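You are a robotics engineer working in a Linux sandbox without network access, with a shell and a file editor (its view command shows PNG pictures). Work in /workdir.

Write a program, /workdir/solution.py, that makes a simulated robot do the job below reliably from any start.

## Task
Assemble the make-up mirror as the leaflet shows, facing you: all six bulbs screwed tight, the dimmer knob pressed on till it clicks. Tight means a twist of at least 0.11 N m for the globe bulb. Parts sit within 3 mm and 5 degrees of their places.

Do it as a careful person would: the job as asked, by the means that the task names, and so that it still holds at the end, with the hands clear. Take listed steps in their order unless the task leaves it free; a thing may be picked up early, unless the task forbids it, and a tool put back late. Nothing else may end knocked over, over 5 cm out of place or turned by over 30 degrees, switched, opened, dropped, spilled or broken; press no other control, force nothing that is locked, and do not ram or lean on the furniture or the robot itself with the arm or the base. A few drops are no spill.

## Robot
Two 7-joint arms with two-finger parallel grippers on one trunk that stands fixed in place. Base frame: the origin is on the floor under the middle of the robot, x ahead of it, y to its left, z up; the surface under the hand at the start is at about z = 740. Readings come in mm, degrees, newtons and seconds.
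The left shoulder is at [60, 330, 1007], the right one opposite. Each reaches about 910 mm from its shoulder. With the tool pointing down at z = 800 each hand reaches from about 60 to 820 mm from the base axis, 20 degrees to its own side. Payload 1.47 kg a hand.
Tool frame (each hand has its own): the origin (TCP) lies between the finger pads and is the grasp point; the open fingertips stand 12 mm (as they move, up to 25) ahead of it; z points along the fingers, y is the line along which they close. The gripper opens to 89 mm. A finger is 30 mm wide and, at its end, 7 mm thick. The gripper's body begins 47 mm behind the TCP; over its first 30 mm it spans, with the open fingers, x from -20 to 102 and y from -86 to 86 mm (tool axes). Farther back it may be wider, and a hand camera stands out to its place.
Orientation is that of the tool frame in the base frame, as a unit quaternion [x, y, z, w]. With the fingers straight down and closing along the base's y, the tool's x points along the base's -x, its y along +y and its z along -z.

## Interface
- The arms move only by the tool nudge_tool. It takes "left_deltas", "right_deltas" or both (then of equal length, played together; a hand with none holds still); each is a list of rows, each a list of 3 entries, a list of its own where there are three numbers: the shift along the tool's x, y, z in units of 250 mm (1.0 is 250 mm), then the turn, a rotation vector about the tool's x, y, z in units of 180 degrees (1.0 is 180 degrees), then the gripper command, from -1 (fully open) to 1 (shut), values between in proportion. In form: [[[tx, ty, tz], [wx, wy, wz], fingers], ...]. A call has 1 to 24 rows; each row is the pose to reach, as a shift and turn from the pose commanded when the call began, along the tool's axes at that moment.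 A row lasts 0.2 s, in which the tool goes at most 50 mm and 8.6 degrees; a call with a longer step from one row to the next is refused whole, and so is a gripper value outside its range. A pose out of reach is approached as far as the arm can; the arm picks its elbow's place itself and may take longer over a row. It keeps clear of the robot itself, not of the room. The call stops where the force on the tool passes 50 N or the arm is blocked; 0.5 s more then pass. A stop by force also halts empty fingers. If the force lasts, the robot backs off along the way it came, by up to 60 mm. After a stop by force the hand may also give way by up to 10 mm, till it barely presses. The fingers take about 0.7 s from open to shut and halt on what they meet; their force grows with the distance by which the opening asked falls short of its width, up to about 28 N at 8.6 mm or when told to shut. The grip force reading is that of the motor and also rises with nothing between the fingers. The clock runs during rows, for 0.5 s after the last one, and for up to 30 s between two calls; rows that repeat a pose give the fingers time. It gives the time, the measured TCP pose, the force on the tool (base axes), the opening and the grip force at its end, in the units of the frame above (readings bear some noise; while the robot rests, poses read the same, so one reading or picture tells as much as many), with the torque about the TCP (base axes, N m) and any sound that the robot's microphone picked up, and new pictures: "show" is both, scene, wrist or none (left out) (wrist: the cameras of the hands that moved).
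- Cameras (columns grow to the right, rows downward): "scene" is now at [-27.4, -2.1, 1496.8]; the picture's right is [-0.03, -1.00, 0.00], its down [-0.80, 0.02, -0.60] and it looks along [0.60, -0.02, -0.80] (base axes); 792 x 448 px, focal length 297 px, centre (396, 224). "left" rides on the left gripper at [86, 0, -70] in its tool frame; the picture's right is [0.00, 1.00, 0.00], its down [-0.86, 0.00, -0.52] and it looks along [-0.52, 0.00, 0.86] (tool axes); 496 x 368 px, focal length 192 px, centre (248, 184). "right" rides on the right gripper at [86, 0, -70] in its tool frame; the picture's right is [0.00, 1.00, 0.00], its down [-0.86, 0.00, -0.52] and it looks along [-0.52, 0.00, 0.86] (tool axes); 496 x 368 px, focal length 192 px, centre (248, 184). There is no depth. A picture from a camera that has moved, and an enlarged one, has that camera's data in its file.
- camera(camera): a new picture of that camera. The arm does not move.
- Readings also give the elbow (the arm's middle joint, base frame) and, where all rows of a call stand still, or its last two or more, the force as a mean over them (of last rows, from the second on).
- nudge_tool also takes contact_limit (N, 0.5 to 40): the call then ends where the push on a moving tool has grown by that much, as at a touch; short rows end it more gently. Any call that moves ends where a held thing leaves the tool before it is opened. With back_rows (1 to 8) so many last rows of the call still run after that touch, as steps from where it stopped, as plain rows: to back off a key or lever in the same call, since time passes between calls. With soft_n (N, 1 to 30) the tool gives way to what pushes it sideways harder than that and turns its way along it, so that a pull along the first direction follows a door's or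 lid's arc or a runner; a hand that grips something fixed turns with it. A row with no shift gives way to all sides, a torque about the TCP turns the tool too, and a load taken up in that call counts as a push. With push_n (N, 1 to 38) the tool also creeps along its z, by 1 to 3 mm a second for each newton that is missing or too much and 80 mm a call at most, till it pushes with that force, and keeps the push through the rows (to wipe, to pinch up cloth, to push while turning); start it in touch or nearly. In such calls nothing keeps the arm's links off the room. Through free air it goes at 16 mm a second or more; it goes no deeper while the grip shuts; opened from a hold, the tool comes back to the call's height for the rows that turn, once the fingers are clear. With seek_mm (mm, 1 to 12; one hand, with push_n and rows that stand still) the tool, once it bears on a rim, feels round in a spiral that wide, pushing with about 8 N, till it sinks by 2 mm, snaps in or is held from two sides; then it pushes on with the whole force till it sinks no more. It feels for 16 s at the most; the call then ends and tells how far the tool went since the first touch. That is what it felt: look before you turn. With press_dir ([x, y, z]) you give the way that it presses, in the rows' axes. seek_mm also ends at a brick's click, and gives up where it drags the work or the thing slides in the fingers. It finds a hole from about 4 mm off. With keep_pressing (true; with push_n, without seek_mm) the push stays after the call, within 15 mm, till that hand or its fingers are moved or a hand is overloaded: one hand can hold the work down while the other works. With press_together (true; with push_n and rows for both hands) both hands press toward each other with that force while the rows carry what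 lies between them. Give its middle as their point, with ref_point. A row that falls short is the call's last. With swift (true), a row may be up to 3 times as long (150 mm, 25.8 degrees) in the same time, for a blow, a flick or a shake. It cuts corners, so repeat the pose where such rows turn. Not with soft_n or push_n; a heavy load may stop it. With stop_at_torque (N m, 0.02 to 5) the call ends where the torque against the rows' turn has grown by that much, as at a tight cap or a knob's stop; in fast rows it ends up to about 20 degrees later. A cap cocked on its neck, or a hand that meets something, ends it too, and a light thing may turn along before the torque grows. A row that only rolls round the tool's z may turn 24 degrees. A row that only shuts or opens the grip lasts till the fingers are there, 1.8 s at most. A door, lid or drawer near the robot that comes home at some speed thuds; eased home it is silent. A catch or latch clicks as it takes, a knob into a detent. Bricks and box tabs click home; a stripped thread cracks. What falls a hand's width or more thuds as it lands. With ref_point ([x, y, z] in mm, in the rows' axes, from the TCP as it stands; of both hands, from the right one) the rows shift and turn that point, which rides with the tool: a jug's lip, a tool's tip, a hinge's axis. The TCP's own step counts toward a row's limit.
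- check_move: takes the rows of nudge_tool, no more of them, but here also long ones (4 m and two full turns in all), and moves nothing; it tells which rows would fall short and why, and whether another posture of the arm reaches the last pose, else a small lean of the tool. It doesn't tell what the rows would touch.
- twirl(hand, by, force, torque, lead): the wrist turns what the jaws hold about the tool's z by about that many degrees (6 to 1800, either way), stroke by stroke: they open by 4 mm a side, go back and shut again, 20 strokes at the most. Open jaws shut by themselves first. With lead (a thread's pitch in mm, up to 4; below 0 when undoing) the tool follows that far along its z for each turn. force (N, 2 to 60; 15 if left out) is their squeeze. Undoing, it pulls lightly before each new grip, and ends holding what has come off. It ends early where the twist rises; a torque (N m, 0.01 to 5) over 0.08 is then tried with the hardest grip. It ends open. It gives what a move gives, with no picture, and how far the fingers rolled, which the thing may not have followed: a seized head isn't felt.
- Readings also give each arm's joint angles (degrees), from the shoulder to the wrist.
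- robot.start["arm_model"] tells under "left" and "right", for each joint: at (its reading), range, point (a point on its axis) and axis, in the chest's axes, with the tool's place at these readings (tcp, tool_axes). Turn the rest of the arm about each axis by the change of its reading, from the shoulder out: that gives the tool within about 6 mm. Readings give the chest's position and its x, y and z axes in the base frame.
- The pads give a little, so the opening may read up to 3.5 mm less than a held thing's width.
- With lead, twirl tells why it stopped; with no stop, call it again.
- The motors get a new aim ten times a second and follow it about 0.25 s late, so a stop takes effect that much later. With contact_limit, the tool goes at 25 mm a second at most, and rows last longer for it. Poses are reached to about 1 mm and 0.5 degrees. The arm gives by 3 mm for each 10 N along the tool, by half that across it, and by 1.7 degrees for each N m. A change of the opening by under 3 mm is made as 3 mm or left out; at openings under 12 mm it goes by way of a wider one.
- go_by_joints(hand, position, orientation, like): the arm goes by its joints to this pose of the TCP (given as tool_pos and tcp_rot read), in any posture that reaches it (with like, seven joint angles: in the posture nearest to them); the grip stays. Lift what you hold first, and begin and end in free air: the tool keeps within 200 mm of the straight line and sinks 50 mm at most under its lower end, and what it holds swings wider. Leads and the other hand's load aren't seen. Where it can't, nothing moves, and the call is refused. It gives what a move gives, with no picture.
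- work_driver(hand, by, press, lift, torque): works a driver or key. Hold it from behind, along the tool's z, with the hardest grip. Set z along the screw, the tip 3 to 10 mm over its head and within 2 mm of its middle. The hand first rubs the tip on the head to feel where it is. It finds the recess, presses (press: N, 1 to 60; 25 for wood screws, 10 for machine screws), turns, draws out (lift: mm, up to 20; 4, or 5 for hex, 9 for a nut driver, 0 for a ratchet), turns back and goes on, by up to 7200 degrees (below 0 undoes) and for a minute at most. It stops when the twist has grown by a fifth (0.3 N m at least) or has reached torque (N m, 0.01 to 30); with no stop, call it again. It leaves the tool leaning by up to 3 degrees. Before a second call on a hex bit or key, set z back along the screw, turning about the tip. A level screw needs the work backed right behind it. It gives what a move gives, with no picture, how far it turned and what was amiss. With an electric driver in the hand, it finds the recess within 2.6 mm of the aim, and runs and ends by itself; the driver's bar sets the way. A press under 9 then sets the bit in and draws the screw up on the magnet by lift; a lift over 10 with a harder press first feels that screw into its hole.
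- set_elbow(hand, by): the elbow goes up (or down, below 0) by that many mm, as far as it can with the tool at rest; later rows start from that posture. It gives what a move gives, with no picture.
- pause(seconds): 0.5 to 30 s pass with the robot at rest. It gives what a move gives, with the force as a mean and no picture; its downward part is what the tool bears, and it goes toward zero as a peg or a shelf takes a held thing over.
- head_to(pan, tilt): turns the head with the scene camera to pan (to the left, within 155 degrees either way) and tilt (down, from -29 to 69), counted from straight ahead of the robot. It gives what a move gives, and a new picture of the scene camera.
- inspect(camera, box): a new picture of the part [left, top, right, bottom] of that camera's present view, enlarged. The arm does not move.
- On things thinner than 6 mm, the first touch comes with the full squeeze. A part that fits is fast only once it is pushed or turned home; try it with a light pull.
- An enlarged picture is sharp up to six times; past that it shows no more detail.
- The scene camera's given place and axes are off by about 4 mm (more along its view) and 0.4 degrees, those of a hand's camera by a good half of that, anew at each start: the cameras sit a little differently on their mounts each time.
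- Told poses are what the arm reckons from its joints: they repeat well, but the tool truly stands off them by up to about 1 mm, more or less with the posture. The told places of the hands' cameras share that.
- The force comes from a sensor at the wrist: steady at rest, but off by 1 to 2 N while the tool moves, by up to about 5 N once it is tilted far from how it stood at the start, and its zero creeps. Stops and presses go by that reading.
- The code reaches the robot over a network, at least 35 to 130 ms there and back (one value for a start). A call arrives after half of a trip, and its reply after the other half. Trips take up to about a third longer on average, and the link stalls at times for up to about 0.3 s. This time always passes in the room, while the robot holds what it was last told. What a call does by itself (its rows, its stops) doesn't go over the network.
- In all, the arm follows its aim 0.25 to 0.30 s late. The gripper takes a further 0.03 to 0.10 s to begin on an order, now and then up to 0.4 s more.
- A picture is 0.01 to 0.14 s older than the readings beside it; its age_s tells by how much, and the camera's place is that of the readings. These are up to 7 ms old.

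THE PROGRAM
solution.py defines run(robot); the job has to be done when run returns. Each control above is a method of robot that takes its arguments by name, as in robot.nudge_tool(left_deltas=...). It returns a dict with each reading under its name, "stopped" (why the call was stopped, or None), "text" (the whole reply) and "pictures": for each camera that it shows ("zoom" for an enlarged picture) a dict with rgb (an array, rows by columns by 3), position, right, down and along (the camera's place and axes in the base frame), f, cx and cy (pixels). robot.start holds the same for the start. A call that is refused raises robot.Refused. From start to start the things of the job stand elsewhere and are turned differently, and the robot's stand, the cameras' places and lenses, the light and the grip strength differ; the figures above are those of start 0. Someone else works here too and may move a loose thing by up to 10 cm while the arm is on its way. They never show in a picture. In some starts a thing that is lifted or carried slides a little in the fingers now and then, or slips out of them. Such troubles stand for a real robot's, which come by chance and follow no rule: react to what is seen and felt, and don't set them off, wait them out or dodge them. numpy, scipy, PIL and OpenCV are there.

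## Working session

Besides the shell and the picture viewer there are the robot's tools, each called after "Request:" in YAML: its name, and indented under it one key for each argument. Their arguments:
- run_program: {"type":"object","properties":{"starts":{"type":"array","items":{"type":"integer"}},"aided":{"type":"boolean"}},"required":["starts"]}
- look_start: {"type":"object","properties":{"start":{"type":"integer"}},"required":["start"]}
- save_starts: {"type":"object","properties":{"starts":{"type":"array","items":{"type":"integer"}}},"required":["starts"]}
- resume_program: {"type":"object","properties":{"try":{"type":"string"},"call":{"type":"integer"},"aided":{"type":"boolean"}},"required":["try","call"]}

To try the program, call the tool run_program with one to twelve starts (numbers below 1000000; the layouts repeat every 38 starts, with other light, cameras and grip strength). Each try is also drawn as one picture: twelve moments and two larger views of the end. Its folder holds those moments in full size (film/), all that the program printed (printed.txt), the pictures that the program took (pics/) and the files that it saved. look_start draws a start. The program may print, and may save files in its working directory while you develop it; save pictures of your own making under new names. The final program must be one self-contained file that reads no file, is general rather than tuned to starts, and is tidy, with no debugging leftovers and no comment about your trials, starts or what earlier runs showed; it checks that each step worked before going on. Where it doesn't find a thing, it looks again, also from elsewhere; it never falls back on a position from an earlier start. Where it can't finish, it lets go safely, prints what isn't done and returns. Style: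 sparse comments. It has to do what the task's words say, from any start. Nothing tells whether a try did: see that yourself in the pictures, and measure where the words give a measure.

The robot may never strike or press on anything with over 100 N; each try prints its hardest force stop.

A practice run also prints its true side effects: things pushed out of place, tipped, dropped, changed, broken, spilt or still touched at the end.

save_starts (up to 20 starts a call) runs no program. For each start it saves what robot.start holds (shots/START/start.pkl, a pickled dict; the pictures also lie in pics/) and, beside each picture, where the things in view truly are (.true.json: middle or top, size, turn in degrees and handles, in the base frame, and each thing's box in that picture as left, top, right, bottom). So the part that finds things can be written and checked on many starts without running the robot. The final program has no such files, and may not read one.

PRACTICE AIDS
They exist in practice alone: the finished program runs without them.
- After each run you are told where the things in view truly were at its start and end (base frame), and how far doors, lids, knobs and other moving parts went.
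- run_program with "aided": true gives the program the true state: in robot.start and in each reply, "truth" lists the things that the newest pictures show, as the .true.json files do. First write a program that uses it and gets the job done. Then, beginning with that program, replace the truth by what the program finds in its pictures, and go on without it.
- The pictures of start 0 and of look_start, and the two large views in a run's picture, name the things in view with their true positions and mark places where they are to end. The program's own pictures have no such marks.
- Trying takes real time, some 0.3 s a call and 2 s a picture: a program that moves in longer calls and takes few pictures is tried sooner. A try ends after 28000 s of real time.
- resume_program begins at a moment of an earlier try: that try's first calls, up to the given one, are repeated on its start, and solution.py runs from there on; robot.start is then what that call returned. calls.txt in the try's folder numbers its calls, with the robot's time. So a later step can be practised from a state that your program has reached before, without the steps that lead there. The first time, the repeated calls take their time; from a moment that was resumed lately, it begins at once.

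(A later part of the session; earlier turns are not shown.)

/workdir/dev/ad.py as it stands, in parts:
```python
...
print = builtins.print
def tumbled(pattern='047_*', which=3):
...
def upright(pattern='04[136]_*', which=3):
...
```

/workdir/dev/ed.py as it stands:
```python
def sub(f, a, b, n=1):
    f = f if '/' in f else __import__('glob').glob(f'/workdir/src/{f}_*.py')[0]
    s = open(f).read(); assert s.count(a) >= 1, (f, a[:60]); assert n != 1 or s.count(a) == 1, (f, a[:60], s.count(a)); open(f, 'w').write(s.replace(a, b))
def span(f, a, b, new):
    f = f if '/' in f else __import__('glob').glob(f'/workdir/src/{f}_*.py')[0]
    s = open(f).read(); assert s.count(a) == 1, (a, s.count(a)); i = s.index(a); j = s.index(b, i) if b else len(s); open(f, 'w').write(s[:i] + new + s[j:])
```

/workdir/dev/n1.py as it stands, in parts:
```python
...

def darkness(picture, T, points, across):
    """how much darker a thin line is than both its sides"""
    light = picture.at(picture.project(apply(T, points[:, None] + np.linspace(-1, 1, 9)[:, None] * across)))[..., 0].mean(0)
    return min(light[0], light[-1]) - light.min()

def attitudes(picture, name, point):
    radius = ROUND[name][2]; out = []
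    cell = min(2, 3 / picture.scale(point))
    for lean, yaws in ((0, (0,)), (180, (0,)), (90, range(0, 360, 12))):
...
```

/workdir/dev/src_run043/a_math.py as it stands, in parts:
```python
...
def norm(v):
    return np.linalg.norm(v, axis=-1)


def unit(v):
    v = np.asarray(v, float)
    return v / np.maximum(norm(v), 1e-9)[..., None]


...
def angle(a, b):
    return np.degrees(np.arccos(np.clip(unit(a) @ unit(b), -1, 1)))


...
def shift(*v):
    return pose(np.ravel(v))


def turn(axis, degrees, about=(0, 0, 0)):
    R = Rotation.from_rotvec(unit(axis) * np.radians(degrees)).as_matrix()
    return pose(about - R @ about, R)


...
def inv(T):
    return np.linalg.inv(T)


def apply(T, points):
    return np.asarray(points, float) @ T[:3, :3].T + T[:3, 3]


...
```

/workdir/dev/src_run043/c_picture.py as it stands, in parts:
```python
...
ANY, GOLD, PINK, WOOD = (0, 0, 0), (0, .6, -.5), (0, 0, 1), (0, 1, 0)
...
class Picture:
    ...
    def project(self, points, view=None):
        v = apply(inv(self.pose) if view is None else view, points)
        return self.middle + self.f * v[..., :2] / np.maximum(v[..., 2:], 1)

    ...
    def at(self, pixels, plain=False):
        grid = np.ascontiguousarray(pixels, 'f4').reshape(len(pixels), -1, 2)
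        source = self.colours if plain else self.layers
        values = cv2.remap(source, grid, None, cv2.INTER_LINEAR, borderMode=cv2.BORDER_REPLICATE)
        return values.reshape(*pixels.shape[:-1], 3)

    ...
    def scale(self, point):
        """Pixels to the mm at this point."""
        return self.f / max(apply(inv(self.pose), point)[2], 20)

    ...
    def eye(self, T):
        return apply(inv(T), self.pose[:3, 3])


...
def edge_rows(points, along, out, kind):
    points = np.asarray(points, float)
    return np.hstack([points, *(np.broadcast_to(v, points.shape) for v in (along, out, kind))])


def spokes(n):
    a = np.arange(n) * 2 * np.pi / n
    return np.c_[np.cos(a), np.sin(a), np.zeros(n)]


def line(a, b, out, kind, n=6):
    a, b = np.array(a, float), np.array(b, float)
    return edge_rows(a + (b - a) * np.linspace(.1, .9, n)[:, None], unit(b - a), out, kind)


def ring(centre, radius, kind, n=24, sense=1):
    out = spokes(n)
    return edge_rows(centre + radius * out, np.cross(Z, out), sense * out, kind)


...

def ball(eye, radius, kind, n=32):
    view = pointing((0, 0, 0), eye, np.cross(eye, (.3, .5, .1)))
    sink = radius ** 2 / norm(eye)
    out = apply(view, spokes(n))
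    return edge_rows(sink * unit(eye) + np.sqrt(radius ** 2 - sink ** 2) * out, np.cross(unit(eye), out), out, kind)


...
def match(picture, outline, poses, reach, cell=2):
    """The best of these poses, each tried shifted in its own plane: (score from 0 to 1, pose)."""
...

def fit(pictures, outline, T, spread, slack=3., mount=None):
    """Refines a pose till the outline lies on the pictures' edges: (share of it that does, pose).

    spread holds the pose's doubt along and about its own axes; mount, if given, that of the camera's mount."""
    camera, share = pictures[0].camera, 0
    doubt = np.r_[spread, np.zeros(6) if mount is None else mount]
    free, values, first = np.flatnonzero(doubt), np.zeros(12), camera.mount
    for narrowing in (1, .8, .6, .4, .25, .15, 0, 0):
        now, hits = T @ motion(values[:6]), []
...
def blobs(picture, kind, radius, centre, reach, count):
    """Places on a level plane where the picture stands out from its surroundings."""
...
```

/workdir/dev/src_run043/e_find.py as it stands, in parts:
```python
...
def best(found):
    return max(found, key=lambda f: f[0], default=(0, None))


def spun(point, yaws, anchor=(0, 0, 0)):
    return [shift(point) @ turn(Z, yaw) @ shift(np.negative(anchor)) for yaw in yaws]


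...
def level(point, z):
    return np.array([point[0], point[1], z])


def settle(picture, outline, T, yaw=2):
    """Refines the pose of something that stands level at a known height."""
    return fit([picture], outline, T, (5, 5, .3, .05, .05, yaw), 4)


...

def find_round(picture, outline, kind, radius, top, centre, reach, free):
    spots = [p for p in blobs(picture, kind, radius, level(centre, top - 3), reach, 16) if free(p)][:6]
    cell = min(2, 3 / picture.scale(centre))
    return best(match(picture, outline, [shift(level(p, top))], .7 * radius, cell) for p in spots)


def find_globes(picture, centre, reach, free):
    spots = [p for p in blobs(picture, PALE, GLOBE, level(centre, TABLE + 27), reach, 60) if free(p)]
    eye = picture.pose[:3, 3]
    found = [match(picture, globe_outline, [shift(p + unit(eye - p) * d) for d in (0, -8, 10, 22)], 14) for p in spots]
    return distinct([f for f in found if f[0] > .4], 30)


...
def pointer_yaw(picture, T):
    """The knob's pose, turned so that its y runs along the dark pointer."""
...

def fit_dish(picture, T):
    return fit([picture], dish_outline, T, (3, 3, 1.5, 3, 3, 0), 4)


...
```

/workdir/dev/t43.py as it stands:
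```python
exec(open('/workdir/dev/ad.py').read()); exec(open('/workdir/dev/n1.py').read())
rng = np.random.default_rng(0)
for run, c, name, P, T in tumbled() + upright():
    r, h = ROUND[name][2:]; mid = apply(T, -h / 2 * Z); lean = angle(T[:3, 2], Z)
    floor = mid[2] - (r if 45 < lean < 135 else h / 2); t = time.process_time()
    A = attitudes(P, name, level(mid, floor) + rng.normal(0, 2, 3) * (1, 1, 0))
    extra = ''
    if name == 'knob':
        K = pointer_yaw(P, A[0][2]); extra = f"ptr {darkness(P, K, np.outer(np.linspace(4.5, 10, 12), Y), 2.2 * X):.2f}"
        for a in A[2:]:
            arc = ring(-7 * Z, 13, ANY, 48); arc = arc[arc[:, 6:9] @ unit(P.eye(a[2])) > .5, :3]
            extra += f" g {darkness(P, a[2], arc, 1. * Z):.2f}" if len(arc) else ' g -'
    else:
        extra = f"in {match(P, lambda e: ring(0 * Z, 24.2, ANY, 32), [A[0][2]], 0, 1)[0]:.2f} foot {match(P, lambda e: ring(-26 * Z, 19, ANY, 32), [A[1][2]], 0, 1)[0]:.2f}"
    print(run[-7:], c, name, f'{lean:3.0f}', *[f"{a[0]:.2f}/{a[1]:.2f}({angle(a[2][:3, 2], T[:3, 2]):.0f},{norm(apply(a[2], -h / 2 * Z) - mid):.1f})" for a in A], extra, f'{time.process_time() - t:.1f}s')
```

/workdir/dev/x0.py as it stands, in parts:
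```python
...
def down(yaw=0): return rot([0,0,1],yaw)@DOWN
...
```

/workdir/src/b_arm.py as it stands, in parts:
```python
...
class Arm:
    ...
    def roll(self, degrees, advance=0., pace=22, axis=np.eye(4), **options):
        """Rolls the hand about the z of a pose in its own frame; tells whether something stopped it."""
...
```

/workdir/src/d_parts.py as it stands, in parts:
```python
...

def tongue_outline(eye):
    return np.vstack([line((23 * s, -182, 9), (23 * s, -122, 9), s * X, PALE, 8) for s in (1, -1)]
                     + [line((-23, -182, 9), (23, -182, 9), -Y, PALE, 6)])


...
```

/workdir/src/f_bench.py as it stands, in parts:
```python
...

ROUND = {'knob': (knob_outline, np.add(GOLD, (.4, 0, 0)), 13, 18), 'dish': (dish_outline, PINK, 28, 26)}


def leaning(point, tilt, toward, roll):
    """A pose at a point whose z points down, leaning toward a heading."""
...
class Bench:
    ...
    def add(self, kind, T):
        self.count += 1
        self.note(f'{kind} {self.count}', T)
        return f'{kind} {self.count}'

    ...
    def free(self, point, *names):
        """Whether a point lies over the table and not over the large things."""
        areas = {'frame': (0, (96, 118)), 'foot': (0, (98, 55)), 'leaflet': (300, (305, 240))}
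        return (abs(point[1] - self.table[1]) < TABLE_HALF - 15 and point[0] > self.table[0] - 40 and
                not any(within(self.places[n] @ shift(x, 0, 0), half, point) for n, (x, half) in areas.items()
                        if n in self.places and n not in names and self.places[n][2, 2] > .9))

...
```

```bash
cd /workdir && cat dev/off.py dev/pc.py dev/ed.py; ls runs | grep 047; grep -h "OVERVIEW\|SHOT" runs/047_*/log.txt | cut -c1-170 | head -60
```

```text
"""offline: load a saved job state"""
exec(open('/workdir/dev/vt.py').read())
exec(open('/workdir/dev/dbg.py').read())
class Dummy:
    class Refused(Exception): pass
    start = {}
def load(run, tag): return begin(Dummy(), f'/workdir/runs/{run}/state_{tag}.pkl')
"""call number -> picture file of a whole try"""
import glob, re
def picmap(run):
    n, out = 0, {}
    calls = [l for l in open(f'/workdir/runs/{run}/calls.txt') if re.match(r'\s*\d+', l)]
    Z = sorted(glob.glob(f'/workdir/runs/{run}/pics/*_zoom.png'), key=lambda f: int(f.split('/')[-1].split('_')[0]))
    I = [int(re.match(r'\s*(\d+)', l)[1]) for l in calls if 'inspect' in l]
    return dict(zip(I, Z))
if __name__ == '__main__':
    import sys
    from PIL import Image
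    m = picmap(sys.argv[1]); ims = [Image.open(m[int(c)]).resize((496, 368)) for c in sys.argv[2:]]; w = min(3, len(ims))
    S = Image.new('RGB', (496 * w, 368 * ((len(ims) + w - 1) // w)))
    for i, im in enumerate(ims): S.paste(im, (i % w * 496, i // w * 368))
    S.save('/workdir/v/a.png')
def sub(f, a, b, n=1):
    f = f if '/' in f else __import__('glob').glob(f'/workdir/src/{f}_*.py')[0]
    s = open(f).read(); assert s.count(a) >= 1, (f, a[:60]); assert n != 1 or s.count(a) == 1, (f, a[:60], s.count(a)); open(f, 'w').write(s.replace(a, b))
def span(f, a, b, new):
    f = f if '/' in f else __import__('glob').glob(f'/workdir/src/{f}_*.py')[0]
    s = open(f).read(); assert s.count(a) == 1, (a, s.count(a)); i = s.index(a); j = s.index(b, i) if b else len(s); open(f, 'w').write(s[:i] + new + s[j:])
047_start456
047_start459
047_start462
047_start466
SHOT knob 0 115 116 {'name': 'dimmer knob', 'centre': [356.0, -262.0, 753.0], 'size': [26.0, 26.0, 18.0], 'yaw': 30.0, 'tilt': 90, 'foot_top_z': [735.0, 771.0]} [-0.51 0.
SHOT knob 0 118 119 {'name': 'dimmer knob', 'centre': [356.0, -262.0, 753.0], 'size': [26.0, 26.0, 18.0], 'yaw': 30.0, 'tilt': 90, 'foot_top_z': [735.0, 771.0]} [-0.51 0.
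SHOT knob 0 121 122 {'name': 'dimmer knob', 'centre': [356.0, -262.0, 753.0], 'size': [26.0, 26.0, 18.0], 'yaw': 30.0, 'tilt': 90, 'foot_top_z': [735.0, 771.0]} [-0.51 0.
OVERVIEW 130
SHOT knob 1 150 151 {'name': 'dimmer knob', 'centre': [355.0, -265.0, 749.0], 'size': [26.0, 26.0, 18.0], 'yaw': 88.0, 'tilt': 180, 'foot_top_z': [740.0, 758.0]} [-0.00 0
SHOT knob 1 153 154 {'name': 'dimmer knob', 'centre': [355.0, -265.0, 749.0], 'size': [26.0, 26.0, 18.0], 'yaw': 88.0, 'tilt': 180, 'foot_top_z': [740.0, 758.0]} [-0.00 0
SHOT knob 1 156 157 {'name': 'dimmer knob', 'centre': [355.0, -265.0, 749.0], 'size': [26.0, 26.0, 18.0], 'yaw': 88.0, 'tilt': 180, 'foot_top_z': [740.0, 758.0]} [-0.00 0
OVERVIEW 164
SHOT knob 2 182 183 {'name': 'dimmer knob', 'centre': [354.0, -262.0, 753.0], 'size': [26.0, 26.0, 18.0], 'yaw': 29.0, 'tilt': 85, 'foot_top_z': [735.0, 770.0]} [0.50 -0.
SHOT knob 2 185 186 {'name': 'dimmer knob', 'centre': [354.0, -262.0, 753.0], 'size': [26.0, 26.0, 18.0], 'yaw': 29.0, 'tilt': 85, 'foot_top_z': [735.0, 770.0]} [0.50 -0.
SHOT knob 2 188 189 {'name': 'dimmer knob', 'centre': [354.0, -262.0, 753.0], 'size': [26.0, 26.0, 18.0], 'yaw': 29.0, 'tilt': 85, 'foot_top_z': [735.0, 770.0]} [0.50 -0.
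OVERVIEW 197
SHOT knob 3 215 216 {'name': 'dimmer knob', 'centre': [356.0, -265.0, 749.0], 'size': [26.0, 26.0, 18.0], 'yaw': -28.0, 'tilt': 0, 'foot_top_z': [740.0, 758.0]} [0.00 0.0
SHOT knob 3 218 219 {'name': 'dimmer knob', 'centre': [356.0, -265.0, 749.0], 'size': [26.0, 26.0, 18.0], 'yaw': -28.0, 'tilt': 0, 'foot_top_z': [740.0, 758.0]} [0.00 0.0
SHOT knob 3 221 222 {'name': 'dimmer knob', 'centre': [356.0, -265.0, 749.0], 'size': [26.0, 26.0, 18.0], 'yaw': -28.0, 'tilt': 0, 'foot_top_z': [740.0, 758.0]} [0.00 0.0
OVERVIEW 229
SHOT dish 0 251 252 {'name': 'ring dish', 'centre': [449.0, 527.0, 753.0], 'size': [56.0, 56.0, 26.0], 'yaw': -58.0, 'tilt': 0, 'foot_top_z': [740.0, 766.0]} [0.00 0.00 1
SHOT dish 0 254 255 {'name': 'ring dish', 'centre': [449.0, 527.0, 753.0], 'size': [56.0, 56.0, 26.0], 'yaw': -58.0, 'tilt': 0, 'foot_top_z': [740.0, 766.0]} [0.00 0.00 1
SHOT dish 0 257 258 {'name': 'ring dish', 'centre': [449.0, 527.0, 753.0], 'size': [56.0, 56.0, 26.0], 'yaw': -58.0, 'tilt': 0, 'foot_top_z': [740.0, 766.0]} [0.00 0.00 1
OVERVIEW 266
SHOT dish 1 286 287 {'name': 'ring dish', 'centre': [488.0, 458.0, 753.0], 'size': [56.0, 56.0, 26.0], 'yaw': -32.0, 'tilt': 0, 'foot_top_z': [740.0, 766.0]} [0.00 0.00 1
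SHOT dish 1 290 291 {'name': 'ring dish', 'centre': [488.0, 458.0, 753.0], 'size': [56.0, 56.0, 26.0], 'yaw': -32.0, 'tilt': 0, 'foot_top_z': [740.0, 766.0]} [0.00 0.00 1
SHOT dish 1 293 294 {'name': 'ring dish', 'centre': [488.0, 458.0, 753.0], 'size': [56.0, 56.0, 26.0], 'yaw': -32.0, 'tilt': 0, 'foot_top_z': [740.0, 766.0]} [0.00 0.00 1
OVERVIEW 300
SHOT dish 2 319 320 {'name': 'ring dish', 'centre': [492.0, 475.0, 753.0], 'size': [56.0, 56.0, 26.0], 'yaw': 34.0, 'tilt': 0, 'foot_top_z': [740.0, 766.0]} [0.00 0.00 1.
SHOT dish 2 322 323 {'name': 'ring dish', 'centre': [492.0, 475.0, 753.0], 'size': [56.0, 56.0, 26.0], 'yaw': 34.0, 'tilt': 0, 'foot_top_z': [740.0, 766.0]} [0.00 0.00 1.
SHOT dish 2 325 326 {'name': 'ring dish', 'centre': [492.0, 475.0, 753.0], 'size': [56.0, 56.0, 26.0], 'yaw': 34.0, 'tilt': 0, 'foot_top_z': [740.0, 766.0]} [0.00 0.00 1.
OVERVIEW 332
SHOT dish 3 352 353 {'name': 'ring dish', 'centre': [492.0, 457.0, 753.0], 'size': [56.0, 56.0, 26.0], 'yaw': 65.0, 'tilt': 0, 'foot_top_z': [740.0, 766.0]} [0.00 0.00 1.
SHOT dish 3 355 356 {'name': 'ring dish', 'centre': [492.0, 457.0, 753.0], 'size': [56.0, 56.0, 26.0], 'yaw': 65.0, 'tilt': 0, 'foot_top_z': [740.0, 766.0]} [0.00 0.00 1.
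SHOT dish 3 358 359 {'name': 'ring dish', 'centre': [492.0, 457.0, 753.0], 'size': [56.0, 56.0, 26.0], 'yaw': 65.0, 'tilt': 0, 'foot_top_z': [740.0, 766.0]} [0.00 0.00 1.
OVERVIEW 367
SHOT knob 0 102 103 {'name': 'dimmer knob', 'centre': [311.0, -536.0, 753.0], 'size': [26.0, 26.0, 18.0], 'yaw': 120.0, 'tilt': 90, 'foot_top_z': [737.0, 768.0]} [0.87 0.
SHOT knob 0 105 106 {'name': 'dimmer knob', 'centre': [311.0, -536.0, 753.0], 'size': [26.0, 26.0, 18.0], 'yaw': 120.0, 'tilt': 90, 'foot_top_z': [737.0, 768.0]} [0.87 0.
SHOT knob 0 108 109 {'name': 'dimmer knob', 'centre': [311.0, -536.0, 753.0], 'size': [26.0, 26.0, 18.0], 'yaw': 120.0, 'tilt': 90, 'foot_top_z': [737.0, 768.0]} [0.87 0.
OVERVIEW 117
SHOT knob 1 138 139 {'name': 'dimmer knob', 'centre': [311.0, -537.0, 749.0], 'size': [26.0, 26.0, 18.0], 'yaw': -132.0, 'tilt': 180, 'foot_top_z': [740.0, 758.0]} [0.00 
SHOT knob 1 141 142 {'name': 'dimmer knob', 'centre': [311.0, -537.0, 749.0], 'size': [26.0, 26.0, 18.0], 'yaw': -132.0, 'tilt': 180, 'foot_top_z': [740.0, 758.0]} [0.00 
SHOT knob 1 144 145 {'name': 'dimmer knob', 'centre': [311.0, -537.0, 749.0], 'size': [26.0, 26.0, 18.0], 'yaw': -132.0, 'tilt': 180, 'foot_top_z': [740.0, 758.0]} [0.00 
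OVERVIEW 155
SHOT knob 2 179 180 {'name': 'dimmer knob', 'centre': [311.0, -536.0, 753.0], 'size': [26.0, 26.0, 18.0], 'yaw': 148.0, 'tilt': 90, 'foot_top_z': [735.0, 771.0]} [-0.50 -
SHOT knob 2 182 183 {'name': 'dimmer knob', 'centre': [311.0, -536.0, 753.0], 'size': [26.0, 26.0, 18.0], 'yaw': 148.0, 'tilt': 90, 'foot_top_z': [735.0, 771.0]} [-0.50 -
SHOT knob 2 185 186 {'name': 'dimmer knob', 'centre': [311.0, -536.0, 753.0], 'size': [26.0, 26.0, 18.0], 'yaw': 148.0, 'tilt': 90, 'foot_top_z': [735.0, 771.0]} [-0.50 -
OVERVIEW 194
SHOT knob 0 94 95 {'name': 'dimmer knob', 'centre': [273.0, -455.0, 753.0], 'size': [26.0, 26.0, 18.0], 'yaw': 150.0, 'tilt': 90, 'foot_top_z': [735.0, 771.0]} [0.50 0.87
SHOT knob 0 97 98 {'name': 'dimmer knob', 'centre': [273.0, -455.0, 753.0], 'size': [26.0, 26.0, 18.0], 'yaw': 150.0, 'tilt': 90, 'foot_top_z': [735.0, 771.0]} [0.50 0.87
SHOT knob 0 100 101 {'name': 'dimmer knob', 'centre': [273.0, -455.0, 753.0], 'size': [26.0, 26.0, 18.0], 'yaw': 150.0, 'tilt': 90, 'foot_top_z': [735.0, 771.0]} [0.50 0.
OVERVIEW 111
```

```bash
cd /workdir && python3 dev/t43.py 2>&1 | cut -c1-200 | head -75
```

```text
tart456 116 knob  90 0.25/0.35(90,4.9) 0.22/0.34(90,4.9) 0.98/0.91(1,0.2) 0.90/0.86(179,0.2) ptr 0.01 g 0.35 g 0.00 0.3s
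tart456 119 knob  90 0.23/0.35(90,4.9) 0.23/0.37(90,4.7) 0.98/0.89(0,0.3) 0.78/0.81(179,0.5) ptr 0.10 g 0.17 g 0.00 0.3s
tart456 122 knob  90 0.15/0.29(90,4.2) 0.29/0.37(90,4.3) 0.96/0.87(1,0.4) 0.78/0.76(179,0.1) ptr 0.02 g 0.32 g 0.00 0.3s
tart456 151 knob 180 0.94/0.94(180,1.4) 1.00/0.95(0,1.3) 0.25/0.34(90,4.5) 0.23/0.31(90,4.6) ptr 0.01 g 0.00 g 0.00 0.2s
tart456 154 knob 180 0.81/0.89(180,1.1) 0.92/0.90(0,1.4) 0.26/0.41(90,4.4) 0.26/0.34(90,4.6) ptr 0.08 g 0.00 g 0.00 0.3s
tart456 157 knob 180 0.94/0.84(180,0.9) 1.00/0.85(0,1.3) 0.36/0.40(90,4.5) 0.24/0.33(90,4.6) ptr 0.10 g 0.00 g 0.00 0.3s
tart456 183 knob  85 0.28/0.34(85,4.5) 0.25/0.34(95,4.6) 0.85/0.89(175,1.4) 0.69/0.85(5,1.3) ptr 0.04 g 0.00 g 0.28 0.2s
tart456 186 knob  85 0.21/0.36(85,4.3) 0.19/0.30(95,4.5) 0.60/0.61(5,1.5) 0.58/0.61(175,2.1) ptr 0.00 g 0.25 g 0.00 0.3s
tart456 189 knob  85 0.21/0.42(85,4.5) 0.29/0.40(95,4.8) 0.68/0.79(5,0.7) 0.66/0.72(175,1.4) ptr 0.16 g 0.00 g 0.00 0.3s
tart456 216 knob   0 1.00/0.95(0,1.1) 0.97/0.95(180,1.0) 0.31/0.35(90,4.8) 0.25/0.30(90,4.8) ptr 0.51 g 0.06 g 0.01 0.2s
tart456 219 knob   0 1.00/0.90(0,0.9) 0.96/0.90(180,1.5) 0.30/0.36(90,4.3) 0.36/0.38(90,4.4) ptr 0.61 g 0.00 g 0.01 0.3s
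tart456 222 knob   0 1.00/0.93(0,0.9) 1.00/0.92(180,1.2) 0.26/0.39(90,5.6) 0.28/0.35(90,4.9) ptr 1.09 g 0.00 g 0.00 0.3s
tart456 252 dish   0 0.82/0.95(0,1.5) 0.41/0.71(180,1.7) 0.17/0.40(90,17.0) 0.14/0.11(90,17.5) in 0.91 foot 0.30 0.4s
tart456 255 dish   0 0.94/0.88(0,2.1) 0.27/0.45(180,6.3) 0.24/0.36(90,16.5) 0.09/0.14(90,16.4) in 0.92 foot 0.28 0.7s
tart456 258 dish   0 0.92/0.85(0,1.8) 0.27/0.48(180,6.3) 0.17/0.40(90,16.1) 0.10/0.18(90,15.7) in 0.93 foot 0.31 0.6s
tart456 287 dish   0 0.75/0.94(0,0.7) 0.41/0.66(180,1.7) 0.17/0.44(90,18.0) 0.12/0.14(90,17.9) in 0.91 foot 0.31 0.3s
tart456 291 dish   0 0.77/0.88(0,1.3) 0.38/0.50(180,4.4) 0.29/0.45(90,15.4) 0.09/0.13(90,15.1) in 0.91 foot 0.22 0.7s
tart456 294 dish   0 0.77/0.86(0,0.7) 0.29/0.52(180,5.2) 0.22/0.43(90,16.4) 0.12/0.16(90,16.1) in 0.94 foot 0.28 0.6s
tart456 320 dish   0 0.76/0.85(0,0.9) 0.52/0.62(180,0.7) 0.25/0.41(90,17.4) 0.11/0.14(90,18.0) in 0.72 foot 0.16 0.4s
tart456 323 dish   0 0.85/0.88(0,1.0) 0.27/0.45(180,4.7) 0.22/0.40(90,17.5) 0.12/0.12(90,18.1) in 0.92 foot 0.25 0.7s
tart456 326 dish   0 0.83/0.86(0,1.0) 0.27/0.51(180,5.6) 0.19/0.43(90,16.2) 0.14/0.17(90,16.0) in 0.94 foot 0.29 0.6s
tart456 353 dish   0 0.63/0.91(0,0.8) 0.46/0.64(180,1.2) 0.17/0.49(90,17.9) 0.16/0.13(90,17.9) in 0.83 foot 0.29 0.3s
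tart456 356 dish   0 0.92/0.89(0,1.4) 0.35/0.45(180,4.1) 0.26/0.37(90,16.7) 0.12/0.17(90,16.7) in 0.93 foot 0.22 0.7s
tart456 359 dish   0 0.83/0.87(0,1.2) 0.40/0.54(180,1.9) 0.24/0.44(90,16.3) 0.14/0.18(90,15.9) in 0.95 foot 0.22 0.6s
tart459 103 knob  90 0.31/0.40(90,4.1) 0.31/0.41(90,4.1) 0.98/0.94(0,1.5) 0.85/0.88(180,1.5) ptr 0.26 g 0.24 g 0.00 0.2s
tart459 106 knob  90 0.17/0.35(90,5.7) 0.17/0.38(90,5.4) 1.00/0.87(0,1.9) 0.82/0.81(180,2.3) ptr 0.08 g 0.16 g 0.00 0.3s
tart459 109 knob  90 0.19/0.40(90,5.0) 0.23/0.43(90,6.0) 1.00/0.92(1,1.6) 0.80/0.85(180,2.1) ptr 0.07 g 0.14 g 0.00 0.3s
tart459 139 knob 180 1.00/0.95(180,0.8) 1.00/0.95(0,0.8) 0.27/0.31(90,4.3) 0.17/0.27(90,4.1) ptr 0.01 g 0.00 g 0.00 0.2s
tart459 142 knob 180 0.92/0.89(180,0.6) 0.98/0.90(0,1.2) 0.28/0.42(90,4.7) 0.22/0.34(90,4.8) ptr 0.08 g 0.00 g 0.01 0.3s
tart459 145 knob 180 0.81/0.79(180,1.6) 0.98/0.83(0,0.9) 0.32/0.38(90,5.3) 0.24/0.32(90,4.8) ptr 0.10 g 0.00 g 0.00 0.3s
tart459 180 knob  90 0.25/0.38(90,5.1) 0.22/0.38(90,5.2) 0.98/0.95(2,0.8) 0.88/0.88(178,0.7) ptr 0.26 g 0.27 g 0.00 0.2s
tart459 183 knob  90 0.21/0.38(90,5.8) 0.19/0.37(90,4.1) 0.94/0.93(3,0.7) 0.80/0.85(178,0.3) ptr 0.25 g 0.29 g 0.00 0.3s
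tart459 186 knob  90 0.23/0.38(90,4.5) 0.12/0.29(90,4.9) 0.96/0.88(2,0.5) 0.78/0.80(178,0.2) ptr 0.13 g 0.27 g 0.01 0.3s
tart466 95 knob  90 0.19/0.38(90,4.8) 0.25/0.32(90,4.5) 0.96/0.92(0,0.1) 0.88/0.87(180,0.1) ptr 0.10 g 0.23 g 0.00 0.2s
tart466 98 knob  90 0.19/0.32(90,5.6) 0.21/0.40(90,4.1) 0.94/0.90(0,0.2) 0.80/0.82(180,0.5) ptr 0.02 g 0.10 g 0.00 0.3s
tart466 101 knob  90 0.31/0.34(90,4.7) 0.17/0.29(90,4.9) 0.92/0.83(0,0.5) 0.84/0.77(180,0.7) ptr 0.08 g 0.14 g 0.00 0.3s
tart424 121 knob  90 0.31/0.41(90,5.3) 0.31/0.40(90,5.3) 0.92/0.89(15,1.3) 0.85/0.84(165,1.3) ptr 0.00 g 0.29 g 0.00 0.2s
tart424 136 knob  90 0.28/0.40(90,5.3) 0.39/0.43(90,4.3) 0.94/0.89(15,1.1) 0.85/0.84(165,1.1) ptr 0.01 g 0.30 g 0.00 0.2s
tart424 147 knob  90 0.39/0.42(90,4.4) 0.39/0.42(90,4.4) 0.96/0.89(15,1.5) 0.88/0.85(164,1.4) ptr 0.00 g 0.26 g 0.00 0.2s
tart424 162 knob  90 0.39/0.43(90,4.3) 0.42/0.43(90,4.3) 0.94/0.89(15,1.1) 0.83/0.84(164,1.1) ptr 0.03 g 0.29 g 0.00 0.2s
tart424 176 knob  90 0.36/0.42(90,4.3) 0.39/0.42(90,4.3) 0.90/0.89(15,1.1) 0.85/0.84(165,1.0) ptr 0.00 g 0.28 g 0.01 0.2s
tart380 93 knob   0 0.89/0.98(0,0.6) 0.94/0.99(180,0.5) 0.25/0.36(90,5.4) 0.23/0.35(90,4.9) ptr 0.68 g 0.00 g 0.00 0.2s
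tart380 127 dish   0 1.00/0.92(0,3.1) 0.22/0.46(180,2.5) 0.21/0.39(90,18.7) 0.09/0.12(90,18.7) in 0.86 foot 0.24 0.5s
tart382 75 knob   0 0.97/0.99(0,0.4) 0.94/0.99(180,0.2) 0.27/0.41(90,4.6) 0.17/0.39(90,4.8) ptr 0.85 g 0.00 g 0.00 0.3s
tart382 104 dish   0 0.67/0.84(0,1.0) 0.14/0.46(180,1.7) 0.27/0.43(90,16.2) 0.09/0.11(90,16.3) in 0.83 foot 0.22 0.6s
tart384 74 knob   0 0.67/0.98(0,0.8) 0.94/0.99(180,0.9) 0.23/0.40(90,4.6) 0.27/0.39(90,4.4) ptr 0.44 g 0.00 g 0.00 0.2s
tart384 101 dish   0 0.86/0.92(0,1.9) 0.33/0.42(180,2.2) 0.27/0.43(90,16.6) 0.09/0.10(90,17.2) in 0.82 foot 0.26 0.6s
tart385 76 knob   0 1.00/0.98(0,0.9) 0.94/0.99(180,0.9) 0.35/0.37(90,4.6) 0.29/0.35(90,4.7) ptr 0.91 g 0.00 g 0.00 0.2s
tart385 102 dish   0 1.00/0.92(0,2.4) 0.28/0.42(180,1.3) 0.32/0.44(90,17.8) 0.11/0.13(90,18.2) in 0.85 foot 0.25 0.6s
tart385 123 dish   0 1.00/0.92(0,1.6) 0.28/0.42(180,2.2) 0.29/0.43(90,17.5) 0.05/0.08(90,18.6) in 0.83 foot 0.30 0.6s
tart388 72 knob   0 0.89/0.98(0,0.8) 1.00/0.99(180,0.6) 0.27/0.37(90,4.8) 0.23/0.38(90,4.6) ptr 1.00 g 0.00 g 0.00 0.2s
tart388 100 dish   0 0.97/0.93(0,1.9) 0.31/0.41(180,1.8) 0.23/0.37(90,16.2) 0.12/0.12(90,16.4) in 0.81 foot 0.26 0.8s
tart389 74 knob   0 1.00/0.99(0,0.8) 0.83/0.99(180,0.8) 0.31/0.39(90,4.8) 0.25/0.37(90,4.8) ptr 0.94 g 0.10 g 0.00 0.2s
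tart389 102 dish   0 1.00/0.92(0,0.9) 0.36/0.44(180,1.6) 0.21/0.39(90,17.0) 0.09/0.12(90,17.1) in 0.86 foot 0.29 0.5s
tart392 107 knob   0 1.00/0.96(0,1.1) 1.00/0.97(180,1.0) 0.27/0.41(90,4.6) 0.33/0.41(90,4.5) ptr 0.55 g 0.00 g 0.00 0.2s
tart392 137 dish   0 1.00/0.91(0,1.0) 0.28/0.41(180,2.0) 0.30/0.37(90,16.9) 0.11/0.11(90,17.4) in 0.78 foot 0.25 0.8s
tart393 77 knob   0 0.94/0.98(0,0.8) 0.92/0.99(180,0.6) 0.25/0.40(90,5.1) 0.27/0.36(90,4.9) ptr 0.45 g 0.00 g 0.00 0.2s
tart393 104 dish   0 0.97/0.94(0,0.7) 0.39/0.52(180,1.5) 0.09/0.42(90,17.2) 0.11/0.13(90,17.5) in 0.94 foot 0.28 0.5s
tart394 73 knob   0 0.92/0.99(0,0.1) 0.97/0.99(180,0.1) 0.25/0.34(90,5.2) 0.25/0.37(90,4.7) ptr 0.86 g 0.00 g 0.00 0.3s
tart394 98 dish   0 0.86/0.92(0,1.7) 0.22/0.48(180,1.7) 0.18/0.42(90,18.0) 0.09/0.13(90,18.1) in 0.87 foot 0.20 0.6s
tart395 140 knob   0 0.92/0.99(0,0.4) 1.00/0.99(180,0.6) 0.25/0.37(90,4.3) 0.23/0.31(90,4.2) ptr 0.52 g 0.15 g 0.00 0.2s
tart395 166 dish   0 0.78/0.92(0,0.8) 0.25/0.46(180,3.1) 0.36/0.47(90,16.4) 0.11/0.13(90,16.7) in 0.88 foot 0.24 0.6s
tart397 75 knob   0 1.00/0.99(0,1.3) 0.94/0.99(180,1.4) 0.31/0.39(90,4.5) 0.27/0.38(90,4.4) ptr 0.48 g 0.00 g 0.00 0.3s
tart397 111 dish   0 0.78/0.91(0,0.5) 0.25/0.43(180,3.0) 0.21/0.43(90,17.1) 0.09/0.10(90,17.2) in 0.85 foot 0.22 0.5s
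tart398 95 knob   0 0.94/0.96(0,1.3) 0.97/0.95(180,1.4) 0.35/0.34(90,8.6) 0.25/0.22(90,8.5) ptr 1.22 g 0.00 g 0.00 0.2s
tart398 123 dish   0 0.89/0.91(0,0.9) 0.28/0.45(180,2.3) 0.27/0.44(90,16.3) 0.11/0.16(90,16.6) in 0.87 foot 0.21 0.7s
tart393 77 knob   0 0.89/0.98(0,0.7) 0.92/0.99(180,0.5) 0.27/0.36(90,4.6) 0.17/0.33(90,4.3) ptr 0.43 g 0.00 g 0.00 0.2s
tart393 108 dish   0 0.92/0.94(0,0.5) 0.42/0.53(180,1.2) 0.23/0.43(90,17.1) 0.11/0.12(90,17.2) in 0.94 foot 0.28 0.5s
tart398 92 knob   0 0.89/0.95(0,1.2) 1.00/0.94(180,1.3) 0.33/0.36(90,8.5) 0.27/0.23(90,8.5) ptr 1.23 g 0.00 g 0.00 0.3s
tart398 121 dish   0 0.89/0.91(0,0.9) 0.19/0.46(180,2.3) 0.18/0.42(90,16.7) 0.11/0.12(90,16.8) in 0.87 foot 0.23 0.7s
tart419 70 knob   0 1.00/0.99(0,1.0) 1.00/0.99(180,1.0) 0.29/0.39(90,4.3) 0.21/0.36(90,4.4) ptr 0.48 g 0.00 g 0.00 0.3s
tart419 103 dish   0 0.92/0.93(0,2.3) 0.25/0.44(180,0.3) 0.20/0.40(90,18.2) 0.09/0.12(90,18.0) in 0.85 foot 0.23 0.5s
tart419 123 dish   0 1.00/0.93(0,2.7) 0.28/0.40(180,5.6) 0.34/0.43(90,18.0) 0.09/0.12(90,18.2) in 0.85 foot 0.28 0.6s
tart421 85 knob   0 1.00/0.99(0,1.5) 1.00/0.99(180,1.4) 0.31/0.38(90,5.5) 0.23/0.38(90,5.6) ptr 0.78 g 0.00 g 0.00 0.2s
tart421 119 dish   0 1.00/0.93(0,1.2) 0.31/0.40(180,0.6) 0.20/0.37(90,17.3) 0.09/0.09(90,17.7) in 0.81 foot 0.27 0.8s
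```

```bash
cd /workdir && cp -r src dev/src_run046 && cat dev/vt.py | head -80; cat dev/bd.py | head -60; cat src/a_math.py | sed -n 1,107p
```

```text
"""offline vision test helpers"""
import os; os.environ['FAKE']='1'; os.environ['OMP_NUM_THREADS']='1'
import glob, json, re, time, pickle
from PIL import Image
exec(''.join(open(f).read() for f in sorted(glob.glob('/workdir/src/*.py'))))
np.set_printoptions(precision=2, suppress=True, linewidth=200)
class Cam:
    def __init__(s): s.mount = np.zeros(6)
def shot(f):
    p = json.load(open(f.replace('.png', '.json'))); p['rgb'] = np.array(Image.open(f).convert('RGB')); return p
def pic(f, cam=None):
    s = shot(f); p = Picture(s, cam or Cam()); p.rgb = s['rgb']; p.name = f; return p
def zooms(d): return sorted(glob.glob(d + '/pics/*_zoom.png'))
def draw(p, items, sc=2, crop=None):
    im = cv2.resize(p.rgb, None, fx=sc, fy=sc, interpolation=cv2.INTER_CUBIC); U = []
    for outline, T in items:
        e, u, n = p.trace(outline(p.eye(T)), T); U.append(u)
        for a, b in zip(u, n):
            q = ((a + .5) * sc - .5); cv2.circle(im, tuple((q * 8).astype(int)), 8, (0, 255, 255), -1, cv2.LINE_AA, 3)
    if crop and len(np.vstack(U)):
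        U = np.vstack(U) * sc; c = (U.min(0) + U.max(0)) / 2; im = cv2.getRectSubPix(im, (crop, crop), tuple(map(float, c)))
    return im
def sheet(ims, cols, out='/workdir/v/a.png'):
    h = max(i.shape[0] for i in ims); w = max(i.shape[1] for i in ims); S = np.zeros((h * ((len(ims) + cols - 1) // cols), w * cols, 3), 'u1')
    for k, i in enumerate(ims): S[k // cols * h:k // cols * h + i.shape[0], k % cols * w:k % cols * w + i.shape[1]] = i
    Image.fromarray(S).save(out)
def label(im, t): im = np.ascontiguousarray(im); cv2.putText(im, t, (3, 14), 0, .45, (255, 255, 0), 1, cv2.LINE_AA); return im
def survey(d):
    """scene overview, calibration pictures and close-ups of an e9 run"""
    Z_ = zooms(d); T = json.load(open(d + '/truth.json')); names = [l.split(None, 2)[2].strip() for l in open(d + '/log.txt') if l.startswith('PIC')]
    st = int(d.split('start')[-1]); cams = {'left': Cam(), 'right': Cam()}; out = dict(truth=T, cal={'left': [], 'right': []}, close=[], cams=cams, scene=[f for f in Z_[:4]])
    c = [t for t in T if t['name'] == 'mirror frame'][0]; k = 4
    nl = sum(1 for n in names if 'foot' not in n and json.loads(n[n.index('['):])[1] > c['centre'][1])
    for h, ns in (('left', names[:nl]), ('right', names[nl:])):
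        out['cal'][h] = [pic(f, cams[h]) for f in Z_[k:k + 3]]; k += 3
        for n in ns:
            cc = json.loads(n[n.index('['):]); out['close'].append(([t for t in T if t['centre'] == cc][0], pic(Z_[k], cams[h]))); k += 1
    out['F'] = flat(*c['centre'][:2], 781, c['yaw']) @ shift(0, 31, 0); return out
def misses(p, outline, T, window=1.5):
    """signed edge misses in mm (outward +), edges"""
    edges, u, normals = p.trace(outline(p.eye(T)), T); k = p.f / apply(inv(p.pose) @ T, edges[:, :3])[:, 2]
    m, b = p.edges_near(u, normals, edges[:, 9:], max(3, window * k.mean()))
    return m / k, b, edges
def tune(make, x0, cases, steps, rounds=2):
    """cases(outline) -> [(picture, T)]; coordinate search on robust miss"""
    def cost(x):
        o = make(*x); m = np.concatenate([misses(p, o, T)[0] for p, T in cases(o)]); return np.mean(1 - np.exp(-(m / .5) ** 2)), np.median(np.abs(m))
    x = np.array(x0, float); best = cost(x)
    for r in range(rounds):
        for i in range(len(x)):
            for sg in (1, -1):
                while steps[i]:
                    y = x.copy(); y[i] += sg * steps[i] / (r + 1); c = cost(y)
                    if c[0] < best[0] - 1e-3: x, best = y, c
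                    else: break
        print(x, best)
    return x
def surveys():
    Ss = [survey(d) for d in sorted(glob.glob('/workdir/runs/010*'))]
    for S in Ss:
        for hd in ('left', 'right'):
            P = S['cal'][hd]; fit(P, frame_outline, S['F'], (8, 8, .7, .1, .1, 2), 6, mount=(2.5, 2.5, 5, .25, .25, .25))
    return Ss
def tpose(t):
    c = t['centre']; n = t['name']
    if 'foot' in n: return flat(c[0], c[1], TABLE, t['yaw'])
    if 'knob' in n or 'dish' in n: return flat(c[0], c[1], t['foot_top_z'][1], t['yaw'])
    if 'board' in n: return flat(c[0], c[1], BOARD_TOP, t['yaw'] + 90)
def mosaic(files, f=900):
    shots = [shot(x) for x in files]; W, H = 1650, 760; middle = np.array([825., 330]); canvas = np.full((H, W, 3), 110, np.uint8)
    for sh in sorted(shots, key=lambda s: s['f']):
        s = f / sh['f']; place = np.c_[s * np.eye(2), middle - .5 - s * (np.array([sh['cx'], sh['cy']]) - .5)]
        cv2.warpAffine(sh['rgb'], place, (W, H), canvas, borderMode=cv2.BORDER_TRANSPARENT)
    p = Picture({**shots[0], 'rgb': canvas, 'f': f, 'cx': middle[0], 'cy': middle[1]}, Cam()); p.rgb = canvas; return p
def overviews():
    for d in sorted(glob.glob('/workdir/runs/010*')) + [x for x in sorted(glob.glob('/workdir/runs/009*')) if int(x.split('start')[1]) not in (1, 6, 11, 14)]:
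        yield d, mosaic(zooms(d)[:4]), json.load(open(d + '/truth.json'))
"""board data set from whole tries: scene overviews and look_round pictures"""
exec(open('/workdir/dev/off.py').read())
import sys; sys.path.insert(0, '/workdir/dev')
from pc import picmap
import builtins; print = builtins.print
def truth(run):
    L = int(run.split('start')[1]) % 38; out = {}
    for f in glob.glob(f'/workdir/shots/{L}/pics/*.true.json'):
        d = json.load(open(f))
        for t in (d if isinstance(d, list) else d.get('things', d)):
            if 'board' in t['name']: out[t['name']] = flat(*t['centre'][:2], BOARD_TOP, t['yaw'] + 90)
    return list(out.values())
def tags(run): return sorted(int(re.findall(r'c(\d+)\.pkl', f)[0]) for f in glob.glob(f'/workdir/runs/{run}/state_c*.pkl'))
def events(run):
    m = picmap(run); last, kind, out = 0, None, []
    for l in open(f'/workdir/runs/{run}/log.txt'):
        if l.startswith('#'): last = int(l[1:].split()[0])
        if l.startswith(('>> survey', '>> look_round')): kind = l.split()[1:]; start = last
        elif kind and not l.startswith('#'):
            nxt = [c for c in sorted(m) if c > last]
            if kind[0] == 'survey':
                nxt = [c for c in nxt if json.load(open(m[c].replace('.png', '.json')))['position'][2] > 1300]
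                F = lambda c: json.load(open(m[c].replace('.png', '.json')))['f']
                while len(nxt) >= 4 and abs(F(nxt[0]) - F(nxt[3])) > 12: nxt = nxt[1:]
                if len(nxt) >= 4 and (not out or out[-1][1] != nxt[0]): out.append(('scene', nxt[0], [m[c] for c in nxt[:4]]))
            elif nxt: out.append((kind[1], nxt[0], [m[nxt[0]]]))
            kind = None
    return out
def overview(files, cam):
    shots = [shot(x) for x in files]; f = shots[0]['f']
    lo = np.min([-(np.array([s['cx'], s['cy']])) * f / s['f'] for s in shots], 0); hi = np.max([(np.array(s['rgb'].shape[1::-1]) - [s['cx'], s['cy']]) * f / s['f'] for s in shots], 0)
    middle = -lo; canvas = np.zeros((*(hi - lo)[::-1].astype(int), 3), np.uint8)
    for sh in shots:
        s = f / sh['f']; place = np.c_[s * np.eye(2), middle - .5 - s * (np.array([sh['cx'], sh['cy']]) - .5)]
        cv2.warpAffine(sh['rgb'], place, canvas.shape[1::-1], canvas, borderMode=cv2.BORDER_TRANSPARENT)
    p = Picture({**shots[0], 'rgb': canvas, 'cx': middle[0], 'cy': middle[1]}, cam); p.rgb = canvas; return p
RUNS = [r.split('/')[-1] for r in sorted(glob.glob('/workdir/runs/*')) if int(r.split('/')[-1][:3]) in (30, 31, 34) or int(r.split('/')[-1][:3]) >= 36]
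RUNS = [r for r in RUNS if len(tags(r)) > 3]
"""Assembles the make-up mirror: foot, knob, dish, frame, then six bulbs."""
import cv2
import numpy as np
from scipy.spatial.transform import Rotation

X, Y, Z = np.eye(3)
TABLE = 740.0


class Trouble(Exception):
    """A step did not work out."""


class Cramped(Trouble):
    """There is no room or reach for a move."""


class Moved(Trouble):
    """A thing is not where it was seen."""


class Slipped(Trouble):
    """A held thing left the fingers."""


# ---------------------------------------------------------------- geometry

def norm(v):
    return np.linalg.norm(v, axis=-1)


def unit(v):
    v = np.asarray(v, float)
    return v / np.maximum(norm(v), 1e-9)[..., None]


def wrap(degrees, period=360):
    return (degrees + period / 2) % period - period / 2


def angle(a, b):
    return np.degrees(np.arccos(np.clip(unit(a) @ unit(b), -1, 1)))


def pose(position=(0, 0, 0), rotation=np.eye(3)):
    T = np.eye(4)
    T[:3, :3], T[:3, 3] = rotation, position
    return T


def shift(*v):
    return pose(np.ravel(v))


def turn(axis, degrees, about=(0, 0, 0)):
    R = Rotation.from_rotvec(unit(axis) * np.radians(degrees)).as_matrix()
    return pose(about - R @ about, R)


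def motion(v):
    """Pose from a shift in mm and a rotation vector in degrees."""
    return pose(v[:3], Rotation.from_rotvec(v[3:], degrees=True).as_matrix())


def pointing(position, z, x):
    z = unit(z)
    x = unit(x - z * (x @ z))
    return pose(position, np.column_stack([x, np.cross(z, x), z]))


def flat(x, y, z, yaw):
    return shift(x, y, z) @ turn(Z, yaw)


def heading(degrees):
    return turn(Z, degrees)[:3, 0]


def yaw_of(T):
    return np.degrees(np.arctan2(T[1, 0], T[0, 0]))


def inv(T):
    return np.linalg.inv(T)


def apply(T, points):
    return np.asarray(points, float) @ T[:3, :3].T + T[:3, 3]


def rotvec(R):
    return Rotation.from_matrix(R[..., :3, :3]).as_rotvec(degrees=True)


def rolled(A, B):
    """How far B is rolled on from A about their z."""
    return (yaw_of(inv(A) @ B) + 20) % 360 - 20


def between(poses, step, swing):
    """Poses along straight lines through the given ones, without the first."""
    out = []
    for A, B in zip(poses, poses[1:]):
        w, d = rotvec(inv(A) @ B), B[:3, 3] - A[:3, 3]
        n = int(np.ceil(max(norm(d) / step, norm(w) / swing, 1e-3)))
        out += [shift(d * s) @ A @ motion(np.r_[0, 0, 0, w * s]) for s in np.arange(1, n + 1) / n]
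    return out
```

```bash
cd /workdir && cat > dev/p1.py <<'EOF'
exec(open('dev/ed.py').read())
sub('c', '''def ball(eye, radius, kind, n=32):''', '''def lathed(eye, kind, profile, n=36):
    """The outline of a convex round thing, given by its corners (radius, z) from the top down."""
    out, corners = spokes(n), np.array([(0, profile[0][1]), *profile, (0, profile[-1][1])], float)
    points, along = corners[:, None, :1] * out + corners[:, None, 1:] * Z, np.cross(Z, out)
    normals = unit(np.cross(np.diff(points, axis=0), along))
    facing = ((eye - points[1:]) * normals).sum(-1) > 0
    rims = [edge_rows(points[i], along, normals[i - 1] + normals[i], kind)[facing[i - 1] != facing[i]]
            for i in range(1, len(normals))]
    sides = [line(points[i, k], points[i + 1, k], normals[i, k], kind, int(1 + norm(corners[i] - corners[i + 1]) / 3))
             for i, k in np.argwhere(facing != np.roll(facing, 1, 1))]
    return np.vstack(rims + sides)


def ball(eye, radius, kind, n=32):''')
sub('c', '''def fit(pictures, outline, T''', '''def darkness(picture, T, points, across):
    """How much darker a thin line through a thing's points is than both its sides."""
    strips = apply(T, points[:, None] + np.linspace(-1, 1, 9)[:, None] * across)
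    light = picture.at(picture.project(strips))[..., 0].mean(0)
    return min(light[0], light[-1]) - light.min()


def fit(pictures, outline, T''')
sub('f', '''ROUND = {'knob': (knob_outline, np.add(GOLD, (.4, 0, 0)), 13, 18), 'dish': (dish_outline, PINK, 28, 26)}


''', '')
sub('d', '''def tongue_outline(eye):''', '''# The knob and the dish: outline when upright, colour, radius and height; then colour and corners of the profile.
ROUND = {'knob': (knob_outline, np.add(GOLD, (.4, 0, 0)), 13, 18), 'dish': (dish_outline, PINK, 28, 26)}
PROFILES = {'knob': (GOLD, ((11.6, 0), (13, -2.2), (13, -18))), 'dish': (PINK, ((28, 0), (28, -17), (19, -26)))}


def resting(name, lean):
    """The pose of the knob or the dish over the ground: upright (0), on its side (90) or on its head (180)."""
    radius, height = ROUND[name][2:]
    return shift(0, 0, radius if lean == 90 else height / 2) @ turn(Y, lean) @ shift(0, 0, height / 2)


def resting_outline(name, lean):
    S = resting(name, lean)

    def outline(eye):
        rows = lathed(apply(inv(S), eye), *PROFILES[name])
        return np.hstack([apply(S, rows[:, :3]), rows[:, 3:6] @ S[:3, :3].T, rows[:, 6:9] @ S[:3, :3].T, rows[:, 9:]])
    return outline


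def tongue_outline(eye):''')
span('e', 'def find_round(', 'def find_globes', '''def find_round(picture, name, floor, reach, free):
    """Finds the knob or the dish round a point of the ground: (score, pose), first as it stands upright."""
    outline, kind, radius, height = ROUND[name]
    spots = [p for p in blobs(picture, kind, radius, floor + (height - 3) * Z, reach, 16) if free(p)][:6]
    cell = min(2, 3 / picture.scale(floor))
    score, T = best(match(picture, outline, [shift(p + 3 * Z)], .7 * radius, cell) for p in spots)
    if score < .6:
        return best(find_resting(picture, name, level(p, floor[2])) for p in spots)
    return score, T


def find_resting(picture, name, floor):
    """How the knob or the dish rests at a point of the ground, going by its outline: (score, pose)."""
    reach, cell, found = .8 * ROUND[name][2], min(2, 3 / picture.scale(floor)), []
    for lean, yaws in ((0, (0,)), (90, range(0, 360, 12)), (180, (0,))):
        outline = resting_outline(name, lean)
        score, ground = match(picture, outline, spun(floor, yaws), reach, cell)
        found.append((score, settle(picture, outline, ground, 6)[1] @ resting(name, lean)))
    return best(found)


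def knob_way_up(picture, T):
    """Tells the knob's ends apart, by the pointer on its top or the groove below that."""
    def likeness(K):
        if abs(K[2, 2]) > .7:
            pointer = np.outer(np.linspace(4.5, 10, 12), Y)
            return darkness(picture, pointer_yaw(picture, K), pointer, 2.2 * X) if K[2, 2] > 0 else .25
        groove = ring(-7 * Z, 13, ANY, 48)
        groove = groove[groove[:, 6:9] @ unit(picture.eye(K)) > .5, :3]
        return fit_tumbled(picture, 'knob', K)[0] + (darkness(picture, K, groove, Z) if len(groove) else 0)
    return max((T, T @ turn(Y, 180, -9 * Z)), key=likeness)


''')
sub('e', '''def fit_dish(picture, T):''', '''def fit_tumbled(picture, name, T):
    return fit([picture], lambda eye: lathed(eye, *PROFILES[name]), T, (1.5, 1.5, 1.5, 3, 3, 0), 3)


def fit_dish(picture, T):''')
EOF
python3 dev/p1.py
cat > dev/t44.py <<'EOF'
exec(open('/workdir/dev/ad.py').read())
rng = np.random.default_rng(0); bad = 0
for run, c, name, P, T in tumbled() + upright():
    r, h = ROUND[name][2:]; mid = apply(T, -h / 2 * Z); lean = angle(T[:3, 2], Z)
    floor = mid[2] - (r if 45 < lean < 135 else h / 2)
    if abs(floor - 740) < 3: floor = 740
    elif abs(floor - 748) < 3: floor = 748
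    s, K = find_resting(P, name, level(mid, floor) + rng.normal(0, 3, 3) * (1, 1, 0))
    if name == 'knob': K = knob_way_up(P, K)
    e = angle(K[:3, 2], T[:3, 2]), norm(apply(K, -h / 2 * Z) - mid)
    if e[0] > 8 or e[1] > 2.5 or s < .75: print(run, c, name, f'{lean:.0f} s {s:.2f} err {e[0]:.0f} {e[1]:.1f}')
    bad += 1
print(bad, 'cases')
EOF
python3 dev/t44.py
```

```text
047_start456 186 knob 85 s 0.62 err 5 1.5
047_start456 189 knob 85 s 0.72 err 5 0.7
047_start459 103 knob 90 s 0.64 err 0 1.5
047_start459 106 knob 90 s 0.65 err 0 2.3
046_start424 121 knob 90 s 0.83 err 15 1.3
046_start424 136 knob 90 s 0.84 err 15 1.1
046_start424 147 knob 90 s 0.84 err 15 1.5
046_start424 162 knob 90 s 0.82 err 15 1.1
046_start424 176 knob 90 s 0.79 err 15 1.1
043_start380 127 dish 0 s 0.91 err 0 3.1
046_start419 123 dish 0 s 0.89 err 0 2.7
90 cases
```

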